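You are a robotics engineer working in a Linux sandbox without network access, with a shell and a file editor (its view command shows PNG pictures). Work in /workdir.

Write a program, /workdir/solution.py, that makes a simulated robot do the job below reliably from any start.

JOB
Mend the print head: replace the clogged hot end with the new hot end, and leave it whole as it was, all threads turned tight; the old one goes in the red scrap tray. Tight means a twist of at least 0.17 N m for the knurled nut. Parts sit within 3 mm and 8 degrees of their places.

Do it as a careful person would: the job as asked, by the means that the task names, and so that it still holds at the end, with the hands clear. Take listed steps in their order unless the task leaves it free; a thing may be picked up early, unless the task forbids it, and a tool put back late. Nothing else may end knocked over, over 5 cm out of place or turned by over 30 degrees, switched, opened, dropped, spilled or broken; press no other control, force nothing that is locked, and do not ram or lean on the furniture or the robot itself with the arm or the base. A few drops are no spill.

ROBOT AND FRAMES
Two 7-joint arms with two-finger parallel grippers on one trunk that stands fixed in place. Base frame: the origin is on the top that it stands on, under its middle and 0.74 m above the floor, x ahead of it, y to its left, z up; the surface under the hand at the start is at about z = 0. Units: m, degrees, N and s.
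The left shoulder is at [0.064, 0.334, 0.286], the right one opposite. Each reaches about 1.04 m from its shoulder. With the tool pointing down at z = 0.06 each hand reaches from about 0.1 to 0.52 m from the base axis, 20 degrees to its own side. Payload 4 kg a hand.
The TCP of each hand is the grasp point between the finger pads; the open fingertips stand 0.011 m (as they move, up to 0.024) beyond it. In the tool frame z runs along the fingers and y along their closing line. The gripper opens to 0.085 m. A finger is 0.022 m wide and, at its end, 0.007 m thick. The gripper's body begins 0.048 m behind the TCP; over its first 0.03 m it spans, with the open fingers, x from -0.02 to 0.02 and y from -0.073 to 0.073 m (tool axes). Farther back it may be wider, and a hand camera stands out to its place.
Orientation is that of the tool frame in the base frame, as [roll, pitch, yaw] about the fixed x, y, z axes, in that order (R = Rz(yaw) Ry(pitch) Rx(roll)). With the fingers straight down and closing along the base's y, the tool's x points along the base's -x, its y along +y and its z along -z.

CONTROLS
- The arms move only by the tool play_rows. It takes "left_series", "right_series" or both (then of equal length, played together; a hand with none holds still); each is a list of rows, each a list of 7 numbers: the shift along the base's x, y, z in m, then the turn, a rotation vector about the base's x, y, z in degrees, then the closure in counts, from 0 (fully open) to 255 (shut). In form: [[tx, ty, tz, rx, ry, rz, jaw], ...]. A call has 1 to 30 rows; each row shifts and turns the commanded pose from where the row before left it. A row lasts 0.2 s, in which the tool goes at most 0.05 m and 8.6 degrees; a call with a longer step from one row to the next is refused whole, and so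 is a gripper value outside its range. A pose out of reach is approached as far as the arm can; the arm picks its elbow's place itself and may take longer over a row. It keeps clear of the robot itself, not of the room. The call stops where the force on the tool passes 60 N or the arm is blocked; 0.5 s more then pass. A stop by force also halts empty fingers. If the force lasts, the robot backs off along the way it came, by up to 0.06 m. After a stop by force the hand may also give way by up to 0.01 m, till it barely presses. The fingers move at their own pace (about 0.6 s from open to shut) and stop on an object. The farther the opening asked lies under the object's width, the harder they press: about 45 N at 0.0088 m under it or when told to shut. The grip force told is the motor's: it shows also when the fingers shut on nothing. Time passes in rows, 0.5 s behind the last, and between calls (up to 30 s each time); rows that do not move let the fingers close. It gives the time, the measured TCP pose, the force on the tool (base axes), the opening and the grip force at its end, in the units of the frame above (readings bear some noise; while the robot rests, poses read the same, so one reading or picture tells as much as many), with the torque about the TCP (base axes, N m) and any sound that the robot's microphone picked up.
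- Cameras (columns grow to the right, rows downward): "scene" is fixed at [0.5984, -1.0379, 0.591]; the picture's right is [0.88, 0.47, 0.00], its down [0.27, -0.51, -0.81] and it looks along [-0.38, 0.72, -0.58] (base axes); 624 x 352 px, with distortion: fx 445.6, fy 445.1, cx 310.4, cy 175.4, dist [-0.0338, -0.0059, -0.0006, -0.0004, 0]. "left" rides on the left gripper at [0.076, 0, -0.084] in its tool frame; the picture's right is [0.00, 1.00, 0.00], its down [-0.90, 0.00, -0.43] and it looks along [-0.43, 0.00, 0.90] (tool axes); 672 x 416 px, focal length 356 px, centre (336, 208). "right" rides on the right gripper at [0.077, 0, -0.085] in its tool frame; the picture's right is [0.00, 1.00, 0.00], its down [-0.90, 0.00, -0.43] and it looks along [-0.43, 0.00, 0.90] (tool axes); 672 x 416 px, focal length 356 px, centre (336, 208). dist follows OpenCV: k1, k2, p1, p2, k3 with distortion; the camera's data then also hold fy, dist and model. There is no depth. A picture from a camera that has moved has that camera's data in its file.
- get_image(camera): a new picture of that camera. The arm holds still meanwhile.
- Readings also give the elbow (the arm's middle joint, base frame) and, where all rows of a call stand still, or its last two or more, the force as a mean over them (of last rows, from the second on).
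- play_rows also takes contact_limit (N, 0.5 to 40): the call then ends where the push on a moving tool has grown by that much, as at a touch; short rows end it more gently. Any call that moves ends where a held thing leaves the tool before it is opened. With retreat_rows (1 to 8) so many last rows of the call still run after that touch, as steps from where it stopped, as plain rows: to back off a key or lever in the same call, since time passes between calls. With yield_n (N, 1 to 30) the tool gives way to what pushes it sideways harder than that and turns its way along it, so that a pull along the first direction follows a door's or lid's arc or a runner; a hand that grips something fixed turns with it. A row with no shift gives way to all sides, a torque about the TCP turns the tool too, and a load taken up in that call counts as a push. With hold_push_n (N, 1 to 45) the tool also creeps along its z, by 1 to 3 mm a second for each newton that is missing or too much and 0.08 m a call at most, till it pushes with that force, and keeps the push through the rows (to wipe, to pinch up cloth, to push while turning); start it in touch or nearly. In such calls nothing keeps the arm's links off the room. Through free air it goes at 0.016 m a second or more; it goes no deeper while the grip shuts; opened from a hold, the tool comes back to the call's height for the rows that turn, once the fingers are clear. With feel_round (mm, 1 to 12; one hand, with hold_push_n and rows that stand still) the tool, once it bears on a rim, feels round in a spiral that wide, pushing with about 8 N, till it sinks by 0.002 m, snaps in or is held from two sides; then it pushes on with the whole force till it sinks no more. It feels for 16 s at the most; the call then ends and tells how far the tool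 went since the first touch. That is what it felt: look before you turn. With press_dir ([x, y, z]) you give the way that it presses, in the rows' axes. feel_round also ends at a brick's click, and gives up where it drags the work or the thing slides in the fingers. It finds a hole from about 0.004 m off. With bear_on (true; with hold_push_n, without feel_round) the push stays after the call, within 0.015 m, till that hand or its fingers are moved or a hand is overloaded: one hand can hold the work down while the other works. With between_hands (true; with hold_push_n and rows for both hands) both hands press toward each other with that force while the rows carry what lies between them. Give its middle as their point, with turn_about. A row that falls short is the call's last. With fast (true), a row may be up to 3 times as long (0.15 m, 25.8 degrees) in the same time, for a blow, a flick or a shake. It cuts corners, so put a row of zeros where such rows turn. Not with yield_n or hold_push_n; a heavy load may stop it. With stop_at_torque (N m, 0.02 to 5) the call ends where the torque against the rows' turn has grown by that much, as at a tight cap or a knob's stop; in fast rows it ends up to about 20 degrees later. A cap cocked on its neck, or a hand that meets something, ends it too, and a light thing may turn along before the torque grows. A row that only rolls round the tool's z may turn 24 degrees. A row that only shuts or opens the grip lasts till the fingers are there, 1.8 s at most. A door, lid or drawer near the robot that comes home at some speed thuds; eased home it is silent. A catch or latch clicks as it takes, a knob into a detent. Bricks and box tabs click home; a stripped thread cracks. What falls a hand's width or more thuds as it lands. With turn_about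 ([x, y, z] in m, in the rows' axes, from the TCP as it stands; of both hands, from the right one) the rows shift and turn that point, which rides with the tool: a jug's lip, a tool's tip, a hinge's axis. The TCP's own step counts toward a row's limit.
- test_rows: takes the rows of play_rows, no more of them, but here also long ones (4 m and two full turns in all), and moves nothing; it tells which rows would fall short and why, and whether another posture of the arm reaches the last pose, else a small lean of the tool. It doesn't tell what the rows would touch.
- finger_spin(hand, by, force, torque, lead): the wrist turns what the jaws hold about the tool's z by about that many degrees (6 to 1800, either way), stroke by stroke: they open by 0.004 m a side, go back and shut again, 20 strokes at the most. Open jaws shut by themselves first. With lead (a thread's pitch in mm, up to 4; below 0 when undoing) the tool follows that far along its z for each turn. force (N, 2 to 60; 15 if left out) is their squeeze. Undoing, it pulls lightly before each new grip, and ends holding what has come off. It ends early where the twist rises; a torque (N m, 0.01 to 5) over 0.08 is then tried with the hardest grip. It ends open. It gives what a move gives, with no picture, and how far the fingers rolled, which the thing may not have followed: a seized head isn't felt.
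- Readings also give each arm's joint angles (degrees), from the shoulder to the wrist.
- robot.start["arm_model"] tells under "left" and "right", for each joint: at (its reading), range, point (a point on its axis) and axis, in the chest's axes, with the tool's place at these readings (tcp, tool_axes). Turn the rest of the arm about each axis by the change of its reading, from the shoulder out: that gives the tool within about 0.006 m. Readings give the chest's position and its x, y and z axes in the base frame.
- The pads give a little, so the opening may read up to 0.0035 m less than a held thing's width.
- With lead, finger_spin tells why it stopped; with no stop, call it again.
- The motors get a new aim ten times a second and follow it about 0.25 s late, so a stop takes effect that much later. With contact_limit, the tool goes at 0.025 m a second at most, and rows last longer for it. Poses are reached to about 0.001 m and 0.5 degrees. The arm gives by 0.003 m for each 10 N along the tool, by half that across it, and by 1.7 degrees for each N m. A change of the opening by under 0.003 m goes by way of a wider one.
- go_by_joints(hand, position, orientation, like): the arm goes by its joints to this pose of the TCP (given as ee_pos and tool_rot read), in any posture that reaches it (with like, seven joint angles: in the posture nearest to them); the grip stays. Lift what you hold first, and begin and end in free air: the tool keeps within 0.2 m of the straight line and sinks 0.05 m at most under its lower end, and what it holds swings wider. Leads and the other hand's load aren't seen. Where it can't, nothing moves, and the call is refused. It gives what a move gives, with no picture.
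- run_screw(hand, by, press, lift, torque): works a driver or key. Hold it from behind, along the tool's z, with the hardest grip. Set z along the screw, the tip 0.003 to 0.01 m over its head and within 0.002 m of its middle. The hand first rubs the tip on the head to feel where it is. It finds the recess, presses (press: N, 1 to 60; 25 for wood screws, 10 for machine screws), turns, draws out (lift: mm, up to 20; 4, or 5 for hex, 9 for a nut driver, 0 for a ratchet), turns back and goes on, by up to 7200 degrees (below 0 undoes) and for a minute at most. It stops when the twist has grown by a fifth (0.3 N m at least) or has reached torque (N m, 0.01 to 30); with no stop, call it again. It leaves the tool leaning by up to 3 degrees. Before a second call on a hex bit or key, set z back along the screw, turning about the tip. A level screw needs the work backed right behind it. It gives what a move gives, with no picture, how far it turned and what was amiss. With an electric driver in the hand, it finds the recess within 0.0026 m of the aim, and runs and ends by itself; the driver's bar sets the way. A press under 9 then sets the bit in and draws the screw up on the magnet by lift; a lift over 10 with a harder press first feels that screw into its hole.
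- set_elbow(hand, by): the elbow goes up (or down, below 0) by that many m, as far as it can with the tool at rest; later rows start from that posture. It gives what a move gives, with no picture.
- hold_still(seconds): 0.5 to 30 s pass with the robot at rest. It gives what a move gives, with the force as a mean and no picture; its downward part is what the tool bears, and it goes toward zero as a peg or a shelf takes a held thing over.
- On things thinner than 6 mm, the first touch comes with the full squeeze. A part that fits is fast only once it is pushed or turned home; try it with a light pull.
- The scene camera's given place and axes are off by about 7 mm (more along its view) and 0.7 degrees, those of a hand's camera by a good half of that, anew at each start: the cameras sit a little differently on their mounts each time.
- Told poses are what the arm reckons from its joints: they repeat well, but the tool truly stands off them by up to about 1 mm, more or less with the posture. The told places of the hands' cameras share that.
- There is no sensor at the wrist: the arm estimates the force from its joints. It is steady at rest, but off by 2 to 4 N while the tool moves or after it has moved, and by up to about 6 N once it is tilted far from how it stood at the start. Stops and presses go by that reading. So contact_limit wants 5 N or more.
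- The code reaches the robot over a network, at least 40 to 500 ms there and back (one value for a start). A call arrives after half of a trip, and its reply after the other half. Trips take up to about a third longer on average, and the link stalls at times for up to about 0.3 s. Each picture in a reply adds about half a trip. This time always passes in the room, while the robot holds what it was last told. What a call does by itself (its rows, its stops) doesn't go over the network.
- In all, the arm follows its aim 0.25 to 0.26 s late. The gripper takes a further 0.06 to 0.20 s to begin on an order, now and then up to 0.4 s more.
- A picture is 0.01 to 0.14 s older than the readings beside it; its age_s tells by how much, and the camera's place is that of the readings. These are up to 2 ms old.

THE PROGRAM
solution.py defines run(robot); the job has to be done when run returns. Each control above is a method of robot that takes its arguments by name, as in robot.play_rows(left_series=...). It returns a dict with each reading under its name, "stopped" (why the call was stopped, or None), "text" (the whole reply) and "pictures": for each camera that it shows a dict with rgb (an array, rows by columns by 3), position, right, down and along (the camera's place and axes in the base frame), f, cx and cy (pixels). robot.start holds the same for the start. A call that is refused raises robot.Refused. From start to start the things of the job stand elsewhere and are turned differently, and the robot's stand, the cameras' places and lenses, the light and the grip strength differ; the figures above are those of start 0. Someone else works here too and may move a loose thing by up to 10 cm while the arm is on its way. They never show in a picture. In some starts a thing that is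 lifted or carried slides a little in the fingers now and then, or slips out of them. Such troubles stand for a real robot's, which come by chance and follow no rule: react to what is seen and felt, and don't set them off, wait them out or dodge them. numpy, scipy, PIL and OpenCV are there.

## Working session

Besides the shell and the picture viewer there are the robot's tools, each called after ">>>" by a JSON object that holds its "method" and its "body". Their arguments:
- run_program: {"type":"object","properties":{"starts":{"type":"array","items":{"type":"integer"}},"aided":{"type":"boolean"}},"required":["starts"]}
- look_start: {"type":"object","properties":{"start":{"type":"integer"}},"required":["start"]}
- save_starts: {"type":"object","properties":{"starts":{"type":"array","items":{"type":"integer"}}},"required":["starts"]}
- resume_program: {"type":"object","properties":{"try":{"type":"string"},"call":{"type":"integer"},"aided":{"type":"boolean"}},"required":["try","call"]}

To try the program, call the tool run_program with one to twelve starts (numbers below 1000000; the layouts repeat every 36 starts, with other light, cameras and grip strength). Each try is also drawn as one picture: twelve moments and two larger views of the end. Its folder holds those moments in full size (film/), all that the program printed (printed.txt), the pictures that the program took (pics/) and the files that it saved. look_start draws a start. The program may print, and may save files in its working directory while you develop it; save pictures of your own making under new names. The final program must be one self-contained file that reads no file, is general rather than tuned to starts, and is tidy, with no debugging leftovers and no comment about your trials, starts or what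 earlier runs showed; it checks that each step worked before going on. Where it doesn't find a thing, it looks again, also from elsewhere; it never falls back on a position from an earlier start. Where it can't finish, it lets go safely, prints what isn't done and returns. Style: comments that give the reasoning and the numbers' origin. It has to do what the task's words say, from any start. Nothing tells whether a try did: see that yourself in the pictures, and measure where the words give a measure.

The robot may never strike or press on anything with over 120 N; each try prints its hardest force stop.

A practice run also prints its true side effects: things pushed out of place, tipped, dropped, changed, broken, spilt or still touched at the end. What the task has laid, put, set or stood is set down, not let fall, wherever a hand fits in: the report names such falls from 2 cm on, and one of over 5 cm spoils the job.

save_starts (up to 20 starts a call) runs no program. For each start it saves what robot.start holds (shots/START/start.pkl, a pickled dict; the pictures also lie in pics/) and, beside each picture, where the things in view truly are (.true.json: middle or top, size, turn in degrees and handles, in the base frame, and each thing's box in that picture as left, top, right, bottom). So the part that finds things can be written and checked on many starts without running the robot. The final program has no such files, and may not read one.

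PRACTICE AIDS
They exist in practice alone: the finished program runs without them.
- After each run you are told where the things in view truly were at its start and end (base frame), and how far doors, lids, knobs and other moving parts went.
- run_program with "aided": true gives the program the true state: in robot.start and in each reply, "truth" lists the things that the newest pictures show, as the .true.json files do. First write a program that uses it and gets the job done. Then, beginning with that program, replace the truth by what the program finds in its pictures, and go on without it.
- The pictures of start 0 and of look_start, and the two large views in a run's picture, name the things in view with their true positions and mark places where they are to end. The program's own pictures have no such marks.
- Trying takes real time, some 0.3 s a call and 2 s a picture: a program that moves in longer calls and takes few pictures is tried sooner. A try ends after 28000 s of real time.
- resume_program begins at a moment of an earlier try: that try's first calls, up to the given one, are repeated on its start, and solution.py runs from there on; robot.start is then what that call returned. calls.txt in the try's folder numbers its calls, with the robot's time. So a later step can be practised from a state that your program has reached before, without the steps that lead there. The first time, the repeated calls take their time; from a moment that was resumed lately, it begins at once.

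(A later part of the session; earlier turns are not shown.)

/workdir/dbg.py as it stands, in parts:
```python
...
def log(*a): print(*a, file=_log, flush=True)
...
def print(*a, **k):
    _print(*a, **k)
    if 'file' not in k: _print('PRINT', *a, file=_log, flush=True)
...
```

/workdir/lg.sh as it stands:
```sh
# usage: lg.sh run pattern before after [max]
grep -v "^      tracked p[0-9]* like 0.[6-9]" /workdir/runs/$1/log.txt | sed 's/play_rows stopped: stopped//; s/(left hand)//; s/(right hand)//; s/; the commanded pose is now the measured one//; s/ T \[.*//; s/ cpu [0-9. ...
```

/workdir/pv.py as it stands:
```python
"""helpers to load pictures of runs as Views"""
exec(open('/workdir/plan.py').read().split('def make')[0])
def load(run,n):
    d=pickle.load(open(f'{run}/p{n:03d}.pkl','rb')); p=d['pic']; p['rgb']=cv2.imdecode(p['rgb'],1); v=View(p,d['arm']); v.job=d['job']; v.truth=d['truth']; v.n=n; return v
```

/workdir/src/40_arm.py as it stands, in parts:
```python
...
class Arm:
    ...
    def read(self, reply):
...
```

>>> {"method": "run_program", "body": {"starts": [39,44,84,111,38,48,75,88,68,69,52,64], "aided": true}}

```text
start 39: the program ran to its end; ended at 2305 s after 922 calls; force stops 0; side effects: none; picture: runs/026_start39/film.png
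truly, at the start (base frame, m): hot end middle [0.163, -0.293, 0.008], turned -6.0 degrees; hot end clamp middle [0.262, -0.279, 0.047], turned -45.0 degrees; head fan middle [0.262, -0.279, 0.065], turned -45.0 degrees; fan guard middle [0.262, -0.279, 0.077], turned -45.0 degrees; knurled nut middle [0.29, -0.279, 0.089], turned -45.0 degrees; knurled nut middle [0.233, -0.279, 0.089], turned -45.0 degrees; clogged hot end middle [0.256, -0.284, 0.044], turned -45.0 degrees; red scrap tray top [0.495, -0.512, 0.004], turned -45.0 degrees; print head leaflet middle [0.442, -0.144, 0.133], turned -61.0 degrees; scrap tray middle [0.495, -0.512, 0.011], turned -45.0 degrees
truly, at the end (base frame, m): hot end middle [0.259, -0.281, 0.044], turned -45.0 degrees; hot end clamp middle [0.261, -0.279, 0.047], turned -45.0 degrees; head fan middle [0.26, -0.279, 0.065], turned -45.0 degrees; fan guard middle [0.262, -0.28, 0.077], turned -45.0 degrees; knurled nut middle [0.29, -0.279, 0.089], turned -145.0 degrees; knurled nut middle [0.233, -0.279, 0.089], turned -124.0 degrees; clogged hot end middle [0.496, -0.513, 0.012], turned -30.0 degrees; red scrap tray top [0.495, -0.512, 0.004], turned -45.0 degrees; print head leaflet middle [0.442, -0.144, 0.133], turned -61.0 degrees
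Trouble: the new hot end slipped out of the right hand.
Trouble: the new hot end lay where no hand could take it.
Trouble: the new hot end lay where no hand could take it.
Trouble: the new hot end lay where no hand could take it.
Trouble: the new hot end was tipped and has to be looked for.
Trouble: the fan slipped out of the left hand.
The print head is mended and the clogged hot end is in the scrap tray.

start 44: the program ran to its end; ended at 1987 s after 771 calls; force stops 0; side effects: none; picture: runs/026_start44/film.png
truly, at the start (base frame, m): hot end middle [0.206, -0.328, 0.008], turned -80.0 degrees; hot end clamp middle [0.262, -0.279, 0.047], turned -45.0 degrees; head fan middle [0.262, -0.279, 0.065], turned -45.0 degrees; fan guard middle [0.262, -0.279, 0.077], turned -45.0 degrees; knurled nut middle [0.29, -0.279, 0.089], turned -45.0 degrees; knurled nut middle [0.233, -0.279, 0.089], turned -45.0 degrees; clogged hot end middle [0.256, -0.284, 0.044], turned -45.0 degrees; red scrap tray top [0.362, -0.506, 0.004], turned 11.0 degrees; print head leaflet middle [0.509, -0.098, 0.133], turned -49.0 degrees; scrap tray middle [0.362, -0.506, 0.011], turned 11.0 degrees
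truly, at the end (base frame, m): hot end middle [0.259, -0.282, 0.044], turned 135.0 degrees; hot end clamp middle [0.262, -0.28, 0.047], turned -45.0 degrees; head fan middle [0.262, -0.279, 0.065], turned -45.0 degrees; fan guard middle [0.263, -0.279, 0.077], turned -45.0 degrees; knurled nut middle [0.29, -0.279, 0.089], turned -143.0 degrees; knurled nut middle [0.233, -0.279, 0.089], turned -114.0 degrees; clogged hot end middle [0.367, -0.508, 0.012], turned -19.0 degrees; red scrap tray top [0.362, -0.506, 0.004], turned 11.0 degrees; print head leaflet middle [0.509, -0.098, 0.133], turned -49.0 degrees
Trouble: the clogged hot end slipped out of the right hand.
Trouble: the new hot end slipped out of the left hand.
Trouble: the clamp did not go in.
The print head is mended and the clogged hot end is in the scrap tray.

start 84: the program ran to its end; ended at 1482 s after 532 calls; force stops 0; side effects: none; picture: runs/026_start84/film.png
truly, at the start (base frame, m): hot end middle [0.258, -0.053, 0.008], turned -19.0 degrees; hot end clamp middle [0.188, -0.082, 0.047], turned -90.0 degrees; head fan middle [0.188, -0.082, 0.065], turned -90.0 degrees; fan guard middle [0.188, -0.082, 0.077], turned -90.0 degrees; knurled nut middle [0.208, -0.102, 0.089], turned -90.0 degrees; knurled nut middle [0.168, -0.062, 0.089], turned -90.0 degrees; clogged hot end middle [0.18, -0.082, 0.044], turned -90.0 degrees; red scrap tray top [0.08, -0.183, 0.004], turned -116.0 degrees; print head leaflet middle [0.482, -0.01, 0.133], turned -83.0 degrees
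truly, at the end (base frame, m): hot end middle [0.184, -0.083, 0.044], turned -90.0 degrees; hot end clamp middle [0.189, -0.082, 0.047], turned -90.0 degrees; head fan middle [0.188, -0.083, 0.065], turned -90.0 degrees; fan guard middle [0.188, -0.083, 0.077], turned -90.0 degrees; knurled nut middle [0.208, -0.102, 0.089], turned 105.0 degrees; knurled nut middle [0.168, -0.062, 0.089], turned 147.0 degrees; clogged hot end middle [0.08, -0.185, 0.012], turned -101.0 degrees; red scrap tray top [0.08, -0.183, 0.004], turned -116.0 degrees; print head leaflet middle [0.482, -0.01, 0.133], turned -83.0 degrees
The print head is mended and the clogged hot end is in the scrap tray.

start 111: the program ran to its end; ended at 1629 s after 624 calls; force stops 0; side effects: none; picture: runs/026_start111/film.png
truly, at the start (base frame, m): hot end middle [0.163, -0.293, 0.008], turned -6.0 degrees; hot end clamp middle [0.262, -0.279, 0.047], turned -45.0 degrees; head fan middle [0.262, -0.279, 0.065], turned -45.0 degrees; fan guard middle [0.262, -0.279, 0.077], turned -45.0 degrees; knurled nut middle [0.29, -0.279, 0.089], turned -45.0 degrees; knurled nut middle [0.233, -0.279, 0.089], turned -45.0 degrees; clogged hot end middle [0.256, -0.284, 0.044], turned -45.0 degrees; red scrap tray top [0.495, -0.512, 0.004], turned -45.0 degrees; print head leaflet middle [0.442, -0.144, 0.133], turned -61.0 degrees; scrap tray middle [0.495, -0.512, 0.011], turned -45.0 degrees
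truly, at the end (base frame, m): hot end middle [0.259, -0.282, 0.044], turned -45.0 degrees; hot end clamp middle [0.262, -0.278, 0.047], turned -45.0 degrees; head fan middle [0.262, -0.279, 0.065], turned -45.0 degrees; fan guard middle [0.262, -0.279, 0.077], turned -45.0 degrees; knurled nut middle [0.29, -0.279, 0.089], turned 23.0 degrees; knurled nut middle [0.233, -0.279, 0.089], turned -124.0 degrees; clogged hot end middle [0.497, -0.514, 0.012], turned -45.0 degrees; red scrap tray top [0.495, -0.512, 0.004], turned -45.0 degrees; print head leaflet middle [0.442, -0.144, 0.133], turned -61.0 degrees
The print head is mended and the clogged hot end is in the scrap tray.

start 38: the program ran to its end; ended at 1701 s after 629 calls; force stops 0; side effects: none; picture: runs/026_start38/film.png
truly, at the start (base frame, m): hot end middle [0.433, -0.424, 0.008], turned 162.0 degrees; hot end clamp middle [0.262, -0.279, 0.047], turned -45.0 degrees; head fan middle [0.262, -0.279, 0.065], turned -45.0 degrees; fan guard middle [0.262, -0.279, 0.077], turned -45.0 degrees; knurled nut middle [0.29, -0.279, 0.089], turned -45.0 degrees; knurled nut middle [0.233, -0.279, 0.089], turned -45.0 degrees; clogged hot end middle [0.256, -0.284, 0.044], turned -45.0 degrees; red scrap tray top [0.277, -0.469, 0.004], turned 125.0 degrees; print head leaflet middle [0.369, -0.065, 0.133], turned -52.0 degrees; scrap tray middle [0.277, -0.469, 0.011], turned 125.0 degrees
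truly, at the end (base frame, m): hot end middle [0.259, -0.282, 0.044], turned -45.0 degrees; hot end clamp middle [0.262, -0.279, 0.047], turned -45.0 degrees; head fan middle [0.262, -0.279, 0.065], turned -45.0 degrees; fan guard middle [0.262, -0.279, 0.077], turned -45.0 degrees; knurled nut middle [0.29, -0.279, 0.089], turned -146.0 degrees; knurled nut middle [0.233, -0.279, 0.089], turned -101.0 degrees; clogged hot end middle [0.279, -0.471, 0.012], turned -85.0 degrees; red scrap tray top [0.277, -0.469, 0.004], turned 125.0 degrees; print head leaflet middle [0.369, -0.065, 0.133], turned -52.0 degrees; scrap tray middle [0.277, -0.469, 0.011], turned 125.0 degrees
The print head is mended and the clogged hot end is in the scrap tray.

start 48: the program ran to its end; ended at 1513 s after 591 calls; force stops 0; side effects: none; picture: runs/026_start48/film.png
truly, at the start (base frame, m): hot end middle [0.258, -0.053, 0.008], turned -19.0 degrees; hot end clamp middle [0.188, -0.082, 0.047], turned -90.0 degrees; head fan middle [0.188, -0.082, 0.065], turned -90.0 degrees; fan guard middle [0.188, -0.082, 0.077], turned -90.0 degrees; knurled nut middle [0.208, -0.102, 0.089], turned -90.0 degrees; knurled nut middle [0.168, -0.062, 0.089], turned -90.0 degrees; clogged hot end middle [0.18, -0.082, 0.044], turned -90.0 degrees; red scrap tray top [0.08, -0.183, 0.004], turned -116.0 degrees; print head leaflet middle [0.482, -0.01, 0.133], turned -83.0 degrees
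truly, at the end (base frame, m): hot end middle [0.184, -0.082, 0.044], turned -90.0 degrees; hot end clamp middle [0.188, -0.082, 0.047], turned -90.0 degrees; head fan middle [0.188, -0.083, 0.065], turned -90.0 degrees; fan guard middle [0.188, -0.083, 0.077], turned -90.0 degrees; knurled nut middle [0.208, -0.102, 0.089], turned 129.0 degrees; knurled nut middle [0.168, -0.062, 0.089], turned 154.0 degrees; clogged hot end middle [0.08, -0.183, 0.012], turned -101.0 degrees; red scrap tray top [0.08, -0.183, 0.004], turned -116.0 degrees; print head leaflet middle [0.482, -0.01, 0.133], turned -83.0 degrees
Trouble: the clamp was missed by the fingers.
The print head is mended and the clogged hot end is in the scrap tray.

start 75: the program ran to its end; ended at 1741 s after 665 calls; force stops 0; side effects: none; picture: runs/026_start75/film.png
truly, at the start (base frame, m): hot end middle [0.163, -0.293, 0.008], turned -6.0 degrees; hot end clamp middle [0.262, -0.279, 0.047], turned -45.0 degrees; head fan middle [0.262, -0.279, 0.065], turned -45.0 degrees; fan guard middle [0.262, -0.279, 0.077], turned -45.0 degrees; knurled nut middle [0.29, -0.279, 0.089], turned -45.0 degrees; knurled nut middle [0.233, -0.279, 0.089], turned -45.0 degrees; clogged hot end middle [0.256, -0.284, 0.044], turned -45.0 degrees; red scrap tray top [0.495, -0.512, 0.004], turned -45.0 degrees; print head leaflet middle [0.442, -0.144, 0.133], turned -61.0 degrees; scrap tray middle [0.495, -0.512, 0.011], turned -45.0 degrees
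truly, at the end (base frame, m): hot end middle [0.259, -0.282, 0.044], turned -45.0 degrees; hot end clamp middle [0.261, -0.279, 0.047], turned -45.0 degrees; head fan middle [0.262, -0.279, 0.065], turned -45.0 degrees; fan guard middle [0.262, -0.279, 0.077], turned -45.0 degrees; knurled nut middle [0.29, -0.279, 0.089], turned -135.0 degrees; knurled nut middle [0.233, -0.279, 0.089], turned -117.0 degrees; clogged hot end middle [0.497, -0.512, 0.012], turned -30.0 degrees; red scrap tray top [0.495, -0.512, 0.004], turned -45.0 degrees; print head leaflet middle [0.442, -0.144, 0.133], turned -61.0 degrees
Trouble: the clamp did not go in.
The print head is mended and the clogged hot end is in the scrap tray.

start 88: the program ran to its end; ended at 1544 s after 587 calls; force stops 0; side effects: none; picture: runs/026_start88/film.png
truly, at the start (base frame, m): hot end middle [0.172, -0.3, 0.008], turned -71.0 degrees; hot end clamp middle [0.262, -0.279, 0.047], turned -45.0 degrees; head fan middle [0.262, -0.279, 0.065], turned -45.0 degrees; fan guard middle [0.262, -0.279, 0.077], turned -45.0 degrees; knurled nut middle [0.29, -0.279, 0.089], turned -45.0 degrees; knurled nut middle [0.233, -0.279, 0.089], turned -45.0 degrees; clogged hot end middle [0.256, -0.284, 0.044], turned -45.0 degrees; red scrap tray top [0.414, -0.313, 0.004], turned 38.0 degrees; print head leaflet middle [0.493, -0.084, 0.133], turned -40.0 degrees; scrap tray middle [0.414, -0.313, 0.011], turned 38.0 degrees
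truly, at the end (base frame, m): hot end middle [0.258, -0.281, 0.044], turned -45.0 degrees; hot end clamp middle [0.261, -0.279, 0.047], turned -45.0 degrees; head fan middle [0.262, -0.279, 0.065], turned -45.0 degrees; fan guard middle [0.263, -0.279, 0.077], turned -45.0 degrees; knurled nut middle [0.29, -0.279, 0.089], turned 35.0 degrees; knurled nut middle [0.233, -0.279, 0.089], turned -121.0 degrees; clogged hot end middle [0.404, -0.303, 0.012], turned -6.0 degrees; red scrap tray top [0.414, -0.313, 0.004], turned 38.0 degrees; print head leaflet middle [0.493, -0.084, 0.133], turned -40.0 degrees
The print head is mended and the clogged hot end is in the scrap tray.

start 68: the program ran to its end; ended at 1659 s after 598 calls; force stops 0; side effects: none; picture: runs/026_start68/film.png
truly, at the start (base frame, m): hot end middle [0.167, -0.419, 0.008], turned -28.0 degrees; hot end clamp middle [0.262, -0.279, 0.047], turned -45.0 degrees; head fan middle [0.262, -0.279, 0.065], turned -45.0 degrees; fan guard middle [0.262, -0.279, 0.077], turned -45.0 degrees; knurled nut middle [0.29, -0.279, 0.089], turned -45.0 degrees; knurled nut middle [0.233, -0.279, 0.089], turned -45.0 degrees; clogged hot end middle [0.256, -0.284, 0.044], turned -45.0 degrees; red scrap tray top [0.386, -0.539, 0.004], turned 57.0 degrees; scrap tray middle [0.386, -0.539, 0.011], turned 57.0 degrees; print head leaflet middle [0.487, -0.149, 0.133], turned -46.0 degrees
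truly, at the end (base frame, m): hot end middle [0.258, -0.282, 0.044], turned -45.0 degrees; hot end clamp middle [0.261, -0.279, 0.047], turned -45.0 degrees; head fan middle [0.262, -0.279, 0.065], turned -45.0 degrees; fan guard middle [0.261, -0.279, 0.077], turned -45.0 degrees; knurled nut middle [0.29, -0.279, 0.089], turned -143.0 degrees; knurled nut middle [0.233, -0.279, 0.089], turned -122.0 degrees; clogged hot end middle [0.387, -0.54, 0.012], turned 41.0 degrees; red scrap tray top [0.386, -0.539, 0.004], turned 57.0 degrees; print head leaflet middle [0.487, -0.149, 0.133], turned -46.0 degrees
The print head is mended and the clogged hot end is in the scrap tray.

start 69: the program ran to its end; ended at 1765 s after 612 calls; force stops 0; side effects: none; picture: runs/026_start69/film.png
truly, at the start (base frame, m): hot end middle [0.299, -0.389, 0.008], turned -113.0 degrees; hot end clamp middle [0.262, -0.279, 0.047], turned -45.0 degrees; head fan middle [0.262, -0.279, 0.065], turned -45.0 degrees; fan guard middle [0.262, -0.279, 0.077], turned -45.0 degrees; knurled nut middle [0.29, -0.279, 0.089], turned -45.0 degrees; knurled nut middle [0.233, -0.279, 0.089], turned -45.0 degrees; clogged hot end middle [0.256, -0.284, 0.044], turned -45.0 degrees; red scrap tray top [0.495, -0.512, 0.004], turned -45.0 degrees; scrap tray middle [0.495, -0.512, 0.011], turned -45.0 degrees; print head leaflet middle [0.401, -0.16, 0.133], turned -46.0 degrees
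truly, at the end (base frame, m): hot end middle [0.259, -0.282, 0.044], turned -45.0 degrees; hot end clamp middle [0.261, -0.279, 0.047], turned -45.0 degrees; head fan middle [0.262, -0.28, 0.065], turned -45.0 degrees; fan guard middle [0.262, -0.279, 0.077], turned -45.0 degrees; knurled nut middle [0.29, -0.279, 0.089], turned -145.0 degrees; knurled nut middle [0.233, -0.279, 0.089], turned -120.0 degrees; clogged hot end middle [0.497, -0.51, 0.012], turned -45.0 degrees; red scrap tray top [0.495, -0.512, 0.004], turned -45.0 degrees; print head leaflet middle [0.401, -0.16, 0.133], turned -46.0 degrees
The print head is mended and the clogged hot end is in the scrap tray.

start 52: the program ran to its end; ended at 1620 s after 591 calls; force stops 0; side effects: none; picture: runs/026_start52/film.png
truly, at the start (base frame, m): hot end middle [0.172, -0.3, 0.008], turned -71.0 degrees; hot end clamp middle [0.262, -0.279, 0.047], turned -45.0 degrees; head fan middle [0.262, -0.279, 0.065], turned -45.0 degrees; fan guard middle [0.262, -0.279, 0.077], turned -45.0 degrees; knurled nut middle [0.29, -0.279, 0.089], turned -45.0 degrees; knurled nut middle [0.233, -0.279, 0.089], turned -45.0 degrees; clogged hot end middle [0.256, -0.284, 0.044], turned -45.0 degrees; red scrap tray top [0.414, -0.313, 0.004], turned 38.0 degrees; print head leaflet middle [0.493, -0.084, 0.133], turned -40.0 degrees; scrap tray middle [0.414, -0.313, 0.011], turned 38.0 degrees
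truly, at the end (base frame, m): hot end middle [0.259, -0.282, 0.044], turned -45.0 degrees; hot end clamp middle [0.261, -0.279, 0.047], turned -45.0 degrees; head fan middle [0.262, -0.279, 0.065], turned -45.0 degrees; fan guard middle [0.262, -0.279, 0.077], turned -45.0 degrees; knurled nut middle [0.29, -0.279, 0.089], turned 24.0 degrees; knurled nut middle [0.233, -0.279, 0.089], turned -112.0 degrees; clogged hot end middle [0.406, -0.302, 0.012], turned -7.0 degrees; red scrap tray top [0.414, -0.313, 0.004], turned 38.0 degrees; print head leaflet middle [0.493, -0.084, 0.133], turned -40.0 degrees
The print head is mended and the clogged hot end is in the scrap tray.

start 64: the program ran to its end; ended at 1859 s after 701 calls; force stops 0; side effects: none; picture: runs/026_start64/film.png
truly, at the start (base frame, m): hot end middle [0.06, -0.215, 0.008], turned -119.0 degrees; hot end clamp middle [0.191, -0.208, 0.047], turned -45.0 degrees; head fan middle [0.191, -0.208, 0.065], turned -45.0 degrees; fan guard middle [0.191, -0.208, 0.077], turned -45.0 degrees; knurled nut middle [0.219, -0.208, 0.089], turned -45.0 degrees; knurled nut middle [0.163, -0.208, 0.089], turned -45.0 degrees; clogged hot end middle [0.185, -0.214, 0.044], turned -45.0 degrees; red scrap tray top [0.303, -0.428, 0.004], turned 151.0 degrees; print head leaflet middle [0.355, -0.079, 0.133], turned -30.0 degrees; scrap tray middle [0.303, -0.428, 0.011], turned 151.0 degrees
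truly, at the end (base frame, m): hot end middle [0.188, -0.211, 0.044], turned -45.0 degrees; hot end clamp middle [0.191, -0.209, 0.047], turned -45.0 degrees; head fan middle [0.191, -0.208, 0.065], turned -45.0 degrees; fan guard middle [0.191, -0.209, 0.077], turned -135.0 degrees; knurled nut middle [0.219, -0.208, 0.089], turned -163.0 degrees; knurled nut middle [0.163, -0.208, 0.089], turned -120.0 degrees; clogged hot end middle [0.305, -0.43, 0.012], turned 1.0 degrees; red scrap tray top [0.303, -0.428, 0.004], turned 151.0 degrees; print head leaflet middle [0.355, -0.079, 0.133], turned -30.0 degrees; scrap tray middle [0.303, -0.428, 0.011], turned 151.0 degrees
Trouble: the fan guard slipped out of the left hand.
Trouble: the first nut is not tight yet.
The print head is mended and the clogged hot end is in the scrap tray.
```

```bash
cd /workdir; grep -c "leant on" runs/026_*/log.txt | tr '\n' ' '; echo; grep -h "^END" runs/026_*/log.txt; grep -c "elbow.*by" runs/026_*/log.txt | tr '\n' ' '; echo; grep -h "OFF after" runs/026_*/log.txt | cut -c1-200 | head -20; grep -h "label" runs/026_*/log.txt | sed 's/.*ratio//' | sort -n | tr '\n' ' '; echo; grep -h "^    hold" runs/026_*/log.txt | awk '{print $NF, $2, $3}' | sort -n | head -12
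```

```text
runs/026_start111/log.txt:0 runs/026_start38/log.txt:0 runs/026_start39/log.txt:0 runs/026_start44/log.txt:0 runs/026_start48/log.txt:0 runs/026_start52/log.txt:0 runs/026_start64/log.txt:0 runs/026_start68/log.txt:0 runs/026_start69/log.txt:0 runs/026_start75/log.txt:0 runs/026_start84/log.txt:0 runs/026_start88/log.txt:0 
END 203 MB wall 0.134 call 624 t 1629 cpu 36
END 204 MB wall 0.133 call 629 t 1700 cpu 36
END 203 MB wall 0.133 call 922 t 2304 cpu 90
END 203 MB wall 0.134 call 771 t 1987 cpu 60
END 204 MB wall 0.285 call 591 t 1512 cpu 40
END 204 MB wall 0.133 call 591 t 1620 cpu 35
END 204 MB wall 0.136 call 701 t 1859 cpu 39
END 203 MB wall 0.135 call 598 t 1659 cpu 37
END 203 MB wall 0.130 call 612 t 1765 cpu 34
END 204 MB wall 0.133 call 665 t 1741 cpu 37
END 203 MB wall 0.281 call 532 t 1482 cpu 34
END 203 MB wall 0.133 call 587 t 1544 cpu 36
runs/026_start111/log.txt:15 runs/026_start38/log.txt:18 runs/026_start39/log.txt:25 runs/026_start44/log.txt:21 runs/026_start48/log.txt:15 runs/026_start52/log.txt:14 runs/026_start64/log.txt:8 runs/026_start68/log.txt:13 runs/026_start69/log.txt:14 runs/026_start75/log.txt:15 runs/026_start84/log.txt:13 runs/026_start88/log.txt:12 
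 5.6  5.7  5.8  5.8  6.1  6.1  6.2  6.2  6.3  6.3  6.3  6.4  6.4  6.5  6.5  6.5  6.5  6.5  6.7  6.7  6.7  6.7  6.8  6.8  6.8  6.9  7.0  7.1  7.1  7.4  7.6  7.7  7.9  7.9  8.0  8.1  8.2  8.5 
0.61 new hot
0.64 clogged hot
0.64 clogged hot
0.64 new hot
0.66 clogged hot
0.66 clogged hot
0.66 clogged hot
0.66 second nut
0.67 first nut
0.67 second nut
0.67 second nut
0.68 clogged hot
```

```bash
cd /workdir && ./lg.sh 026_start44 "new hot end slipped" 12 22; echo ------; ./lg.sh 026_start44 "clamp did not go" 22 2; echo -----; ./lg.sh 026_start64 "not tight yet" 22 12
```

```text
place [393.1, -240.2, 0.0] y-60.0 t0.0 1067
hold new hot end [9.98, 0.07, 30.61] lean 0.6 roll 0.0 like 0.82
#352 t961 play_rows stopped in row 11 : touch [0.3854, -0.2462, 0.0319] w 0.0221 F [0.8, 1.3, 1.5]
lower short 1.2 off [ 0.3 -0.7]
grip new hot end left [-59.72   0.66   0.03   0.     0.   -90.28] to [262.9, -278.4, 36.2] y-45.0 t0.0
elbow left by 0.004 stray 13 usual -2 [ 0.3897 -0.2441  0.0673]
elbow after 13 [0.3892, -0.2443, 0.0674]
check new hot end [393.9, -241.6, 0.0] y-60.4 t0.0 | seat [66.7, 118.7, -36.2] y-15.4 t0.0
elbow left by 0.009 stray 9 usual 18 [ 0.3944 -0.2411  0.0784]
elbow after 5 [0.3945, -0.2414, 0.0788]
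shut #380 0.0221 39.9
lift new hot end w 0.0221 [0.0, -0.0, 31.35] lean 0.0 roll -0.0
PRINT Trouble: the new hot end slipped out of the left hand.
elbow right by 0.026 stray -26 usual 1 [ 0.3837 -0.2283  0.1085]
elbow after -11 [0.3838, -0.2282, 0.1086]
elbow right by 0.005 stray -11 usual -0 [ 0.3837 -0.2283  0.1087]
elbow after -11 [0.3837, -0.2283, 0.1087]
examine p48 new hot end True 0.85 [385, -232, 8] y9 t0 TRUE [385, -232, 8] y-171.0 t180
grip new hot end left [-59.87   0.65   0.03   0.    -0.   -21.29] to [262.9, -278.4, 36.2] y-45.0 t0.0
check new hot end [385.6, -226.9, -0.0] y9.1 t0.0 | seat [50.5, 123.2, -36.2] y54.1 t0.0
shut #441 0.0221 39.5
lift new hot end w 0.0221 [0.0, -0.0, 31.35] lean 0.0 roll -0.0
hold new hot end [0.01, 0.0, 31.56] lean -0.1 roll -0.0 like 0.86
place [262.9, -278.4, 36.2] y-45.0 t0.0 1
hold new hot end [0.01, -0.05, 31.59] lean -0.2 roll -0.0 like 0.83
homed False [-0.4 -0.4  0.5]
#453 t1129 play_rows stopped in row 9 : touch [0.2632, -0.2781, 0.0682] w 0.0221 F [0.9, 0.7, 1.9]
lower short 0.4 off [0.3 0.2]
elbow left by 0.007 stray 9 usual 13 [ 0.2634 -0.2776  0.1347]
elbow after 3 [0.2629, -0.2777, 0.1338]
check new hot end [262.9, -278.7, 36.2] y-45.2 t0.0 | seat [0.2, -0.1, 0.0] y-0.2 t0.0
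STEP 11 fit clamp call 461 t 1140
grip clamp left [-87.33   0.5    0.02  -0.     0.   -62.67] to [262.9, -278.4, 36.2] y-45.0 t0.0
check clamp [83.0, -171.2, -0.0] y-60.0 t0.0 | seat [-203.0, -51.2, -36.2] y-15.1 t0.0
shut #483 0.052 39.8
------
homed False [-0.4 -0.4  0.5]
#453 t1129 play_rows stopped in row 9 : touch [0.2632, -0.2781, 0.0682] w 0.0221 F [0.9, 0.7, 1.9]
lower short 0.4 off [0.3 0.2]
elbow left by 0.007 stray 9 usual 13 [ 0.2634 -0.2776  0.1347]
elbow after 3 [0.2629, -0.2777, 0.1338]
check new hot end [262.9, -278.7, 36.2] y-45.2 t0.0 | seat [0.2, -0.1, 0.0] y-0.2 t0.0
STEP 11 fit clamp call 461 t 1140
grip clamp left [-87.33   0.5    0.02  -0.     0.   -62.67] to [262.9, -278.4, 36.2] y-45.0 t0.0
check clamp [83.0, -171.2, -0.0] y-60.0 t0.0 | seat [-203.0, -51.2, -36.2] y-15.1 t0.0
shut #483 0.052 39.8
lift clamp w 0.052 [0.0, -0.0, 24.77] lean 0.0 roll -0.0
hold clamp [-0.0, -0.0, 25.66] lean 0.0 roll -0.0 like 0.89
place [262.9, -278.4, 36.2] y-45.0 t0.0 1
hold clamp [0.2, -0.0, 25.45] lean 0.2 roll -0.0 like 0.89
homed False [0.4 0.6 0.5]
#496 t1198 play_rows stopped in row 6 : touch [0.2633, -0.2788, 0.0658] w 0.052 F [0.1, 0.7, 0.5]
lower short 4.2 off [ 0.4 -0.4]
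hold clamp [0.26, -0.01, 29.5] lean 0.7 roll -0.0 like 0.90
place [83.3, -170.4, 10.0] y-60.0 t0.0 2708
hold clamp [0.19, -0.01, 29.56] lean 0.7 roll 0.0 like 0.88
#505 t1218 play_rows stopped in row 10 : touch [0.083, -0.1709, 0.0295] w 0.052 F [0.0, 0.2, 0.1]
lower short -0.2 off [-0.2 -0.5]
PRINT Trouble: the clamp did not go in.
grip clamp left [-87.38   0.5    0.02  -0.     0.   -62.62] to [262.9, -278.4, 36.2] y-45.0 t0.0
check clamp [82.9, -170.8, -0.0] y-59.6 t0.0 | seat [-203.5, -51.0, -36.2] y-14.6 t0.0
-----
check first nut [162.9, -208.0, 82.7] y-45.0 t0.0 | seat [0.0, 0.0, 0.7] y0.0 t0.0
STEP 15 screw_on second nut call 588 t 1415
grip second nut left [-67.61   0.58   0.03  -0.    -0.    67.61] to [219.5, -208.0, 82.0] y-45.0 t0.0
check second nut [281.4, -207.8, -0.0] y90.0 t0.0 | seat [43.7, 43.9, -82.0] y135.0 t0.0
shut #610 0.0236 34.2
lift second nut w 0.0236 [0.0, -0.0, 26.73] lean 0.0 roll -0.0
hold second nut [-0.01, 0.07, 26.05] lean -0.2 roll -0.0 like 0.77
place [219.5, -208.0, 82.0] y-45.0 t0.0 1
hold second nut [-0.16, 0.05, 26.43] lean -0.4 roll -0.0 like 0.75
homed False [-0.2 -0.9  0.1]
#622 t1461 play_rows stopped in row 10 : touch [0.2197, -0.2076, 0.1133] w 0.0236 F [2.5, -1.8, 0.1]
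lower short -0.2 off [0.2 0.4]
#623 t1521 finger_spin fingers rolled: 850.0; strokes: 6 [0.2193, -0.2079, 0.1117] w 0.0352 F [0.2, -0.3, 0.2]
#624 t1592 finger_spin fingers rolled: 900.0; strokes: 6 [0.2192, -0.208, 0.1083] w 0.034 F [2.0, -1.5, 0.4]
#625 t1654 finger_spin fingers rolled: 480.0; strokes: 6 [0.219, -0.2079, 0.1063] w 0.0336 F [1.6, -1.4, 0.7]
elbow left by 0.012 stray 9 usual 18 [ 0.2194 -0.2078  0.1309]
elbow after 5 [0.2194, -0.2077, 0.1309]
check second nut [219.4, -207.9, 81.6] y-45.0 t0.0 | seat [-0.0, 0.0, -0.4] y0.0 t0.0
STEP 16 tighten first nut call 633 t 1663
#649 t1721 finger_spin fingers rolled: 241.0; strokes: 4; stopped: the twist at the wrist rose to the torque asked for [0.1627, -0.2078, 0.1091] w 0.0364 F [0.8, 0.2, 0.1]
#650 t1727 finger_spin fingers rolled: 30.0; strokes: 1 [0.1625, -0.2081, 0.1088] w 0.0336 F [2.2, -0.8, -0.7]
#651 t1740 finger_spin fingers rolled: 30.0; strokes: 1 [0.1627, -0.2091, 0.1094] w 0.0355 F [0.4, -3.6, -0.4]
PRINT Trouble: the first nut is not tight yet.
elbow left by 0.007 stray 9 usual 7 [ 0.1624 -0.2084  0.1327]
elbow after 3 [0.1624, -0.2084, 0.1328]
#668 t1775 finger_spin fingers rolled: 17.0; strokes: 2; stopped: the twist at the wrist rose to the torque asked for [0.1633, -0.2079, 0.1093] w 0.0364 F [0.1, -0.9, -0.3]
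#669 t1786 finger_spin fingers rolled: 1.0; strokes: 2; stopped: the twist at the wrist rose to the torque asked for [0.1633, -0.2078, 0.1091] w 0.0343 F [1.5, -1.6, 0.2]
STEP 17 tighten second nut call 671 t 1789
#677 t1809 finger_spin fingers rolled: 21.0; strokes: 2; stopped: the twist at the wrist rose to the torque asked for [0.2195, -0.2078, 0.1073] w 0.036 F [1.2, -0.7, 0.2]
#678 t1820 finger_spin fingers rolled: 0.0; strokes: 2; stopped: the twist at the wrist rose to the torque asked for [0.2198, -0.208, 0.1065] w 0.0343 F [2.2, -1.0, 0.1]
STEP 18 inspect call 680 t 1823
STEP 19 scrap_old call 693 t 1842
check clogged hot end [304.0, -420.7, 4.0] y1.7 t0.0 | seat [230.2, -70.7, -32.0] y46.7 t0.0
tray [302.3, -426.2, 0.0] y151.3 t0.0
PRINT The print head is mended and the clogged hot end is in the scrap tray.
```

```bash
cd /workdir && grep -n "tracked p\|examine\|check new\|hold new" runs/026_start44/log.txt | sed -n '14,40p' | cut -c1-140; cat sh2.py; grep "finger_spin" runs/026_start64/log.txt | cut -c1-170
```

```text
137:    hold new hot end [9.98, 0.07, 30.61] lean 0.6 roll 0.0 like 0.82
143:      tracked p41 like 0.91 (ov 0.96 sup 0.87) moved [ 0.  -0.1  0. ] 0.4 deg
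144:    check new hot end [393.9, -241.6, 0.0] y-60.4 t0.0 | seat [66.7, 118.7, -36.2] y-15.4 t0.0
154:    examine p48 new hot end True 0.85 [385, -232, 8] y9 t0 TRUE [385, -232, 8] y-171.0 t180 cpu 7.7
156:      tracked p49 like 0.92 (ov 0.95 sup 0.88) moved [ 1.7  1.  -0. ] 0.3 deg
157:    check new hot end [385.6, -226.9, -0.0] y9.1 t0.0 | seat [50.5, 123.2, -36.2] y54.1 t0.0
160:    hold new hot end [0.01, 0.0, 31.56] lean -0.1 roll -0.0 like 0.86
162:    hold new hot end [0.01, -0.05, 31.59] lean -0.2 roll -0.0 like 0.83
168:      tracked p52 like 0.87 (ov 0.92 sup 0.83) moved [ 0.  -0.2  0. ] 0.2 deg
169:    check new hot end [262.9, -278.7, 36.2] y-45.2 t0.0 | seat [0.2, -0.1, 0.0] y-0.2 t0.0
172:      tracked p53 like 0.91 (ov 0.96 sup 0.87) moved [-0.6  0.4 -0. ] 0.0 deg
189:      tracked p58 like 0.92 (ov 0.96 sup 0.88) moved [-0.3  0.1 -0. ] 0.4 deg
199:      tracked p61 like 0.90 (ov 0.94 sup 0.86) moved [-0.2 -1.  -0. ] 0.2 deg
203:      tracked p62 like 0.94 (ov 0.99 sup 0.90) moved [0.2 0.2 0. ] 0.0 deg
214:      tracked p65 like 0.93 (ov 0.96 sup 0.89) moved [-0.1  0.1  0. ] 0.1 deg
219:      tracked p66 like 0.94 (ov 0.94 sup 0.94) moved [-0.2  0.3 -0. ] 0.2 deg
229:      tracked p69 like 0.92 (ov 0.94 sup 0.89) moved [ 0.7 -0.1 -0. ] 0.0 deg
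233:      tracked p70 like 0.90 (ov 0.97 sup 0.85) moved [ 1.   0.7 -0. ] 0.0 deg
246:      tracked p73 like 0.88 (ov 0.99 sup 0.78) moved [ 0.  -0.3 -0.1] 0.0 deg
250:      tracked p74 like 0.90 (ov 0.94 sup 0.85) moved [-0.  0. -0.] 0.0 deg
262:      tracked p77 like 0.90 (ov 0.98 sup 0.83) moved [0.  0.1 0.2] 0.0 deg
279:      tracked p81 like 0.69 (ov 0.71 sup 0.66) moved [-0.5  0.3 -0. ] 0.0 deg
281:      tracked p81 like 0.74 (ov 0.93 sup 0.61) moved [-0.7 -0.1  0. ] 0.2 deg
"""sh2.py size cols run:n:x:y:z ... crops round a point (mm), with the colour classes beside"""
exec(open('pv.py').read())
ims=[]; S=int(sys.argv[1])
pal=np.array([(0,0,0),(0,0,0),(255,255,255),(40,40,40),(0,220,255),(160,160,0),(255,60,0),(0,0,255),(20,70,140)],np.uint8)
for a in sys.argv[3:]:
    w=a.split(':'); v=load('runs/'+w[0].replace('_','_start'),int(w[1])); P=np.array(w[2:5],float)*MM; c=v.project(P); r=(.035 if "z" in w else .06)*356/np.linalg.norm(P-v.camera[:3,3])
    M=np.array([[S/2/r,0,S/2-c[0]*S/2/r],[0,S/2/r,S/2-c[1]*S/2/r]]); im=cv2.warpAffine(bgr(v),M,(S,S),flags=cv2.INTER_CUBIC); cv2.putText(im,':'.join(w[:2]),(3,12),0,.4,(255,0,255)); ims.append(im)
    if 'c' in w: ims.append(cv2.warpAffine(pal[v.colours],M,(S,S),flags=cv2.INTER_NEAREST))
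sheet(ims,'m1',int(sys.argv[2]))
      #54 t166 finger_spin fingers rolled: -870.0; strokes: 6 [0.163, -0.208, 0.1114] w 0.0364 F [1.3, 0.2, -1.0] T [0.07, 0.31, 0.02]
      #55 t236 finger_spin fingers rolled: -770.0; strokes: 5 [0.163, -0.208, 0.1143] w 0.0352 F [0.7, 0.4, 0.5] T [0.07, 0.06, 0.03]
      #56 t287 finger_spin fingers rolled: -540.0; strokes: 4; stopped: it has come off its thread and is still held [0.1632, -0.2078, 0.1201] w 0.0221 F [2.3, -0.5, 0.3]
      #87 t406 finger_spin fingers rolled: -930.0; strokes: 6 [0.2199, -0.2084, 0.111] w 0.0367 F [1.9, -0.1, -0.6] T [0.07, 0.33, 0.06]
      #88 t475 finger_spin fingers rolled: -720.0; strokes: 5 [0.2194, -0.2082, 0.1129] w 0.0355 F [0.4, 0.1, -0.1] T [0.02, 0.05, 0.06]
      #89 t525 finger_spin fingers rolled: -540.0; strokes: 4; stopped: it has come off its thread and is still held [0.2196, -0.2082, 0.1191] w 0.0236 F [1.7, -1.0, -0.7
      #577 t1326 finger_spin fingers rolled: 1010.0; strokes: 6 [0.163, -0.2087, 0.1087] w 0.0352 F [-0.2, -1.4, 0.2] T [0.2, -0.04, 0.15]
      #578 t1396 finger_spin fingers rolled: 900.0; strokes: 6 [0.163, -0.2076, 0.107] w 0.034 F [2.0, -0.2, 1.0] T [0.12, 0.2, 0.18]
      #623 t1521 finger_spin fingers rolled: 850.0; strokes: 6 [0.2193, -0.2079, 0.1117] w 0.0352 F [0.2, -0.3, 0.2] T [0.08, 0.06, 0.1]
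      #624 t1592 finger_spin fingers rolled: 900.0; strokes: 6 [0.2192, -0.208, 0.1083] w 0.034 F [2.0, -1.5, 0.4] T [0.23, 0.19, 0.06]
      #625 t1654 finger_spin fingers rolled: 480.0; strokes: 6 [0.219, -0.2079, 0.1063] w 0.0336 F [1.6, -1.4, 0.7] T [0.28, 0.19, 0.2]
      #649 t1721 finger_spin fingers rolled: 241.0; strokes: 4; stopped: the twist at the wrist rose to the torque asked for [0.1627, -0.2078, 0.1091] w 0.0364 F [0.8, 0.
      #650 t1727 finger_spin fingers rolled: 30.0; strokes: 1 [0.1625, -0.2081, 0.1088] w 0.0336 F [2.2, -0.8, -0.7] T [0.17, 0.23, 0.13]
      #651 t1740 finger_spin fingers rolled: 30.0; strokes: 1 [0.1627, -0.2091, 0.1094] w 0.0355 F [0.4, -3.6, -0.4] T [0.6, 0.01, 0.05]
      #668 t1775 finger_spin fingers rolled: 17.0; strokes: 2; stopped: the twist at the wrist rose to the torque asked for [0.1633, -0.2079, 0.1093] w 0.0364 F [0.1, -0.
      #669 t1786 finger_spin fingers rolled: 1.0; strokes: 2; stopped: the twist at the wrist rose to the torque asked for [0.1633, -0.2078, 0.1091] w 0.0343 F [1.5, -1.6
      #677 t1809 finger_spin fingers rolled: 21.0; strokes: 2; stopped: the twist at the wrist rose to the torque asked for [0.2195, -0.2078, 0.1073] w 0.036 F [1.2, -0.7
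      #678 t1820 finger_spin fingers rolled: 0.0; strokes: 2; stopped: the twist at the wrist rose to the torque asked for [0.2198, -0.208, 0.1065] w 0.0343 F [2.2, -1.0,
```

```bash
cd /workdir && python3 sh2.py 330 3 026_44:41:390:-244:8:z 026_44:49:386:-230:8:z 026_44:52:260:-281:44:z 026_44:46:386:-230:8:z 026_44:47:386:-230:8:z 026_44:48:386:-230:8:z
```

```text
(no output)
```

View /workdir/v/m1.png

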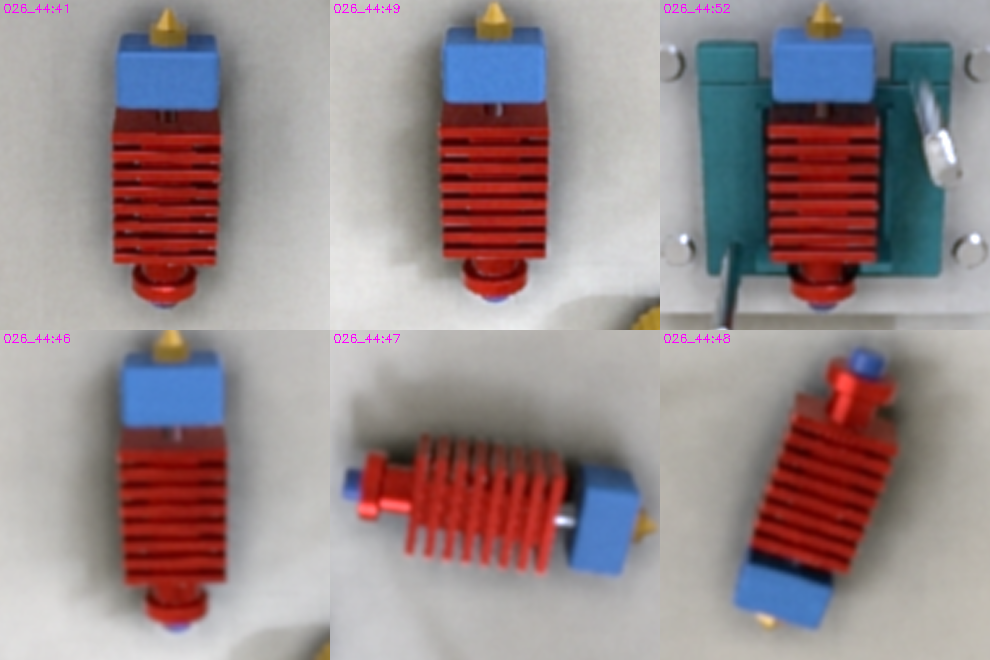

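```bash
cd /workdir && cat > o6.py <<'E'
"""true turn of each nut from insertion to the end"""
exec(open('pv.py').read())
import glob,re
for r in sorted(glob.glob('runs/%s_start*'%sys.argv[1])):
    out={}; 
    for f in sorted(glob.glob(r+'/p???.pkl'))[-22:]:
        d=pickle.load(open(f,'rb')); T=d['truth'] or []; T=T['things'] if isinstance(T,dict) else T; job=d['job']
        for i,n in enumerate(job.room.nuts):
            for t in T:
                if t['name']=='knurled nut' and np.linalg.norm(np.array(t['centre'])[:2]-n.seat[:2,3])<.005 and job.done>=14:
                    out.setdefault(i,[]).append((job.done,round(t['centre'][2]*1000,1),t['yaw']))
    s=''
    for i in sorted(out):
        pre=[e for e in out[i] if e[1]>97]; post=[e for e in out[i] if e[1]<97]
        if pre and post: s+='  | snug %4.0f end %4.0f z %.1f'%((pre[-1][2]-post[0][2])%360,(pre[-1][2]-post[-1][2])%360,post[-1][1])
    sp=re.findall(r'fingers rolled: (\d+)\.\d; strokes: \d+(; st)?',open(r+'/log.txt').read())
    print(r[5:],s,' '.join(a+('!' if b else '') for a,b in sp))
E
python3 o6.py 026
```

```text
026_start111   | snug   24 end   44 z 89.0  | snug   27 end   45 z 89.0 840 900 464! 830 900 464! 11! 2! 2! 2!
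026_start38   | snug   28 end   49 z 89.0  | snug   34 end   54 z 89.0 810 900 464! 830 900 450! 55! 2! 55! 1!
026_start39   | snug   24 end   42 z 89.0  | snug   33 end   52 z 89.0 840 900 464! 830 900 456! 11! 2! 56! 1!
026_start44   | snug   26 end   46 z 89.0  | snug  292 end   50 z 89.0 930 900 335! 830 900 2! 1! 360 128! 1!
026_start48   | snug   26 end   48 z 89.0  | snug   36 end   52 z 89.0 1010 900 284! 1000 900 304! 1! 1! 54! 1!
026_start52   | snug   29 end   44 z 89.0  | snug   25 end   43 z 89.0 930 900 830 900 464! 326! 2! 2! 2!
026_start64   | snug   95 end   52 z 89.0  | snug   82 end   83 z 89.0 1010 900 850 900 480 241! 30 30 17! 1! 21! 0!
026_start68   | snug   35 end   45 z 89.0  | snug   31 end   49 z 89.0 930 900 326! 920 900 335! 12! 1! 55! 1!
026_start69   | snug   22 end   40 z 89.0  | snug   34 end   52 z 89.0 840 900 464! 830 900 450! 11! 1! 55! 1!
026_start75   | snug   25 end   50 z 89.0  | snug   27 end   44 z 89.0 840 900 438! 920 900 373! 17! 1! 45! 1!
026_start84   | snug   24 end   49 z 89.0  | snug   33 end   46 z 89.0 1010 900 281! 1001 900 284! 11! 1! 21! 1!
026_start88   | snug   23 end   52 z 89.0  | snug   26 end   49 z 89.0 840 900 438! 830 900 438! 11! 1! 55! 1!
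```

```bash
cd /workdir && grep -il "crack" runs/*/log.txt | head; echo "sounds:"; grep -ho "sound[^\[]*" runs/02[1-6]*/log.txt | sed 's/[0-9.]\+//g' | sort | uniq -c | sort -rn | head; for r in 021 023; do python3 o6.py $r 2>/dev/null; done; ./lg.sh 026_start48 "missed by" 8 3; ./lg.sh 026_start39 "new hot end slipped" 6 60 | grep -v elbow
```

```text
sounds:
021_start38   | snug   23 end   53 z 89.0  | snug   24 end   51 z 89.0 810 900 490! 830 900 438! 17! 1! 56! 2!
021_start39  
021_start44   | snug   30 end   43 z 89.0  | snug   32 end   53 z 89.0 930 900 830 900 432! 373! 1! 55! 1!
021_start48  
021_start50   | snug   25 end   54 z 89.0  | snug   28 end   54 z 89.0 840 900 439! 920 900 336! 11! 1! 43! 2!
021_start52   | snug   27 end   47 z 89.0  | snug   26 end   50 z 89.0 930 900 335! 830 900 438! 2! 2! 55! 2!
021_start64   | snug   23 end   50 z 89.0  | snug   32 end   43 z 89.0 1010 900 284! 820 900 468! 1! 30 2! 1! 21! 1!
021_start69   | snug   28 end   40 z 89.0  | snug   28 end  118 z 89.0 810 900 450! 920 900 322! 21! 2! 30! 30 72! 11!
021_start73   | snug   30 end   41 z 89.0  | snug  291 end   31 z 89.0 930 900 320! 830 900 11! 1! 434! 17!
021_start76   | snug   26 end   50 z 89.0  | snug   25 end   41 z 89.0 950 900 335! 850 900 464! 2! 0! 12! 2!
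021_start77  
021_start78   | snug  210 end   44 z 89.0  | snug   29 end   42 z 89.0 930 1020 226! 920 900 361! 2! 2! 11! 1!
023_start100   | snug   26 end   54 z 89.0  | snug   24 end   53 z 89.0 980 900 284! 1000 900 309! 1! 1! 11! 1!
023_start104   | snug   27 end   51 z 89.0  | snug   32 end   51 z 89.0 840 900 439! 830 900 450! 2! 2! 55! 1!
023_start111  
023_start38   | snug   25 end   48 z 89.0  | snug   28 end   51 z 89.0 810 900 464! 830 900 438! 45! 1! 55! 1!
023_start39  
023_start44  
023_start48   | snug   24 end   46 z 89.0  | snug   27 end   42 z 89.0 1010 900 258! 1000 900 318! 56! 1! 45! 2!
023_start75   | snug   22 end   47 z 89.0  | snug   28 end   53 z 89.0 930 900 336! 920 900 335! 56! 1! 48! 2!
023_start77   | snug   27 end   44 z 89.0  | snug   30 end   44 z 89.0 930 900 361! 830 900 464! 21! 2! 11! 2!
023_start80   | snug   23 end   42 z 89.0  | snug   25 end   43 z 89.0 930 900 335! 830 900 425! 2! 1! 45! 1!
023_start84  
023_start88   | snug   25 end   49 z 89.0  | snug   27 end   50 z 89.0 920 910 335! 830 900 438! 2! 1! 55! 2!
homed False [ 0.4  0.3 -0.5]
#262 t730 play_rows stopped in row 7 : touch [0.1877, -0.0818, 0.0675] w 0.0221 F [1.3, 1.2, 1.3]
lower short 0.5 off [-0.3  0. ]
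check new hot end [187.8, -81.6, 35.5] y-90.0 t0.0 | seat [-0.2, -0.2, 0.0] y0.0 t0.0
STEP 11 fit clamp call 269 t 738
grip clamp left [-57.76   0.51   0.02   0.     0.   -92.24] to [188.0, -81.8, 35.5] y-90.0 t0.0
check clamp [331.6, -100.5, -0.0] y-60.4 t0.0 | seat [18.6, 143.6, -35.5] y29.7 t0.0
shut #291 0.0 28.3
PRINT Trouble: the clamp was missed by the fingers.
elbow left by 0.004 stray 11 usual -2 [ 0.3268 -0.0236  0.1111]
elbow after 11 [0.3263, -0.0238, 0.1111]
elbow left by 0.005 stray 11 usual -0 [ 0.3265 -0.0238  0.1105]
lift new hot end w 0.0221 [15.29, -0.0, 26.94] lean 50.0 roll -0.0
hold new hot end [15.12, 0.1, 26.5] lean 49.3 roll 0.0 like 0.61
place [259.5, -166.8, 0.0] y30.0 t0.0 391
#280 t863 play_rows stopped in row 11 : the held thing left the tool [0.2025, -0.2389, 0.1324] w 0.0 F [0.9, -2.7, -0.9]
PRINT Trouble: the new hot end slipped out of the right hand.
examine p37 new hot end True 0.87 [146, -296, 11] y-73 t90 TRUE [147, -296, 11] y101.0 t90
no grip new hot end [153.3, -290.3, 11.0] y-73.3 t90.0
check new hot end [153.4, -290.5, 11.0] y-77.0 t90.0 | seat [-67.9, -85.0, -24.7] y72.9 t90.0
DRAG new hot end [153.4, -290.5, 11.0] y-77.0 t90.0 [ 0.03  -0.052]
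shut #318 0.0 31.3
#321 t945 play_rows stopped in row 20 : touch [0.1532, -0.2875, 0.0475] w 0.0 F [2.9, -1.1, 1.3]
lower short 13.6 off [0.4 0.4]
PRINT Trouble: the new hot end lay where no hand could take it.
examine p45 new hot end True 0.86 [146, -307, 11] y-69 t90 TRUE [146, -307, 11] y101.0 t90
no grip new hot end [153.3, -301.5, 11.0] y-69.1 t90.0
check new hot end [153.7, -301.4, 11.0] y-73.7 t90.0 | seat [-59.9, -92.5, -24.7] y72.4 t90.0
DRAG new hot end [153.7, -301.4, 11.0] y-73.7 t90.0 [ 0.03  -0.052]
shut #359 0.0 31.2
#362 t1019 play_rows stopped in row 21 : touch [0.1532, -0.2985, 0.0475] w 0.0 F [0.9, 0.0, 1.9]
lower short 13.6 off [0.1 0.3]
PRINT Trouble: the new hot end lay where no hand could take it.
examine p53 new hot end True 0.86 [142, -325, 11] y-66 t90 TRUE [143, -325, 11] y101.0 t90
no grip new hot end [149.2, -319.1, 11.0] y-66.2 t90.0
check new hot end [149.3, -319.2, 11.0] y-77.8 t90.0 | seat [-50.5, -108.1, -24.7] y71.5 t90.0
DRAG new hot end [149.3, -319.2, 11.0] y-77.8 t90.0 [ 0.042 -0.042]
shut #400 0.0 31.6
#406 t1100 play_rows stopped in row 12 : touch [0.1581, -0.3302, 0.046] w 0.0 F [-2.0, 1.2, 1.6]
lower short 19.3 off [ 0.4 -0.1]
PRINT Trouble: the new hot end lay where no hand could take it.
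examine p61 new hot end True 0.84 [184, -366, 11] y58 t90 TRUE [184, -367, 11] y102.0 t90
grip new hot end right [-54.96   0.29   0.04  15.78  36.75 -23.24] to [201.1, -371.3, 10.8] y60.0 t45.0
check new hot end [174.2, -362.5, 11.0] y65.7 t90.0 | seat [-2.2, -121.1, -24.7] y-100.8 t90.0
shut #464 0.016 39.0
lift new hot end w 0.016 [9.37, 8.0, 25.81] lean 99.0 roll 90.0
hold new hot end [9.23, 7.94, 25.81] lean 103.9 roll 90.0 like 0.71
place [218.6, -385.7, 10.8] y30.0 t45.0 3748
hold new hot end [9.39, 7.8, 26.04] lean 107.9 roll 90.0 like 0.69
#473 t1220 play_rows stopped in row 6 : touch [0.2121, -0.4, 0.0321] w 0.016 F [-2.2, 1.9, 3.3]
lower short 0.3 off [-0.1 -0.2]
PRINT Trouble: the new hot end was tipped and has to be looked for.
examine p71 new hot end True 0.87 [224, -391, 8] y35 t0 TRUE [224, -391, 8] y35.0 t0
grip new hot end left [-79.06   0.68   0.03   4.    -9.17  23.57] to [261.7, -148.2, 0.0] y0.0 t0.0
check new hot end [221.5, -387.3, -0.0] y34.9 t0.0 | seat [48.8, -105.1, -35.7] y79.9 t0.0
shut #533 0.0221 38.8
lift new hot end w 0.0221 [-2.92, -0.0, 32.36] lean -10.0 roll -0.0
hold new hot end [-2.96, -0.06, 32.04] lean -9.2 roll 0.0 like 0.80
place [261.7, -148.2, 0.0] y0.0 t0.0 391
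```

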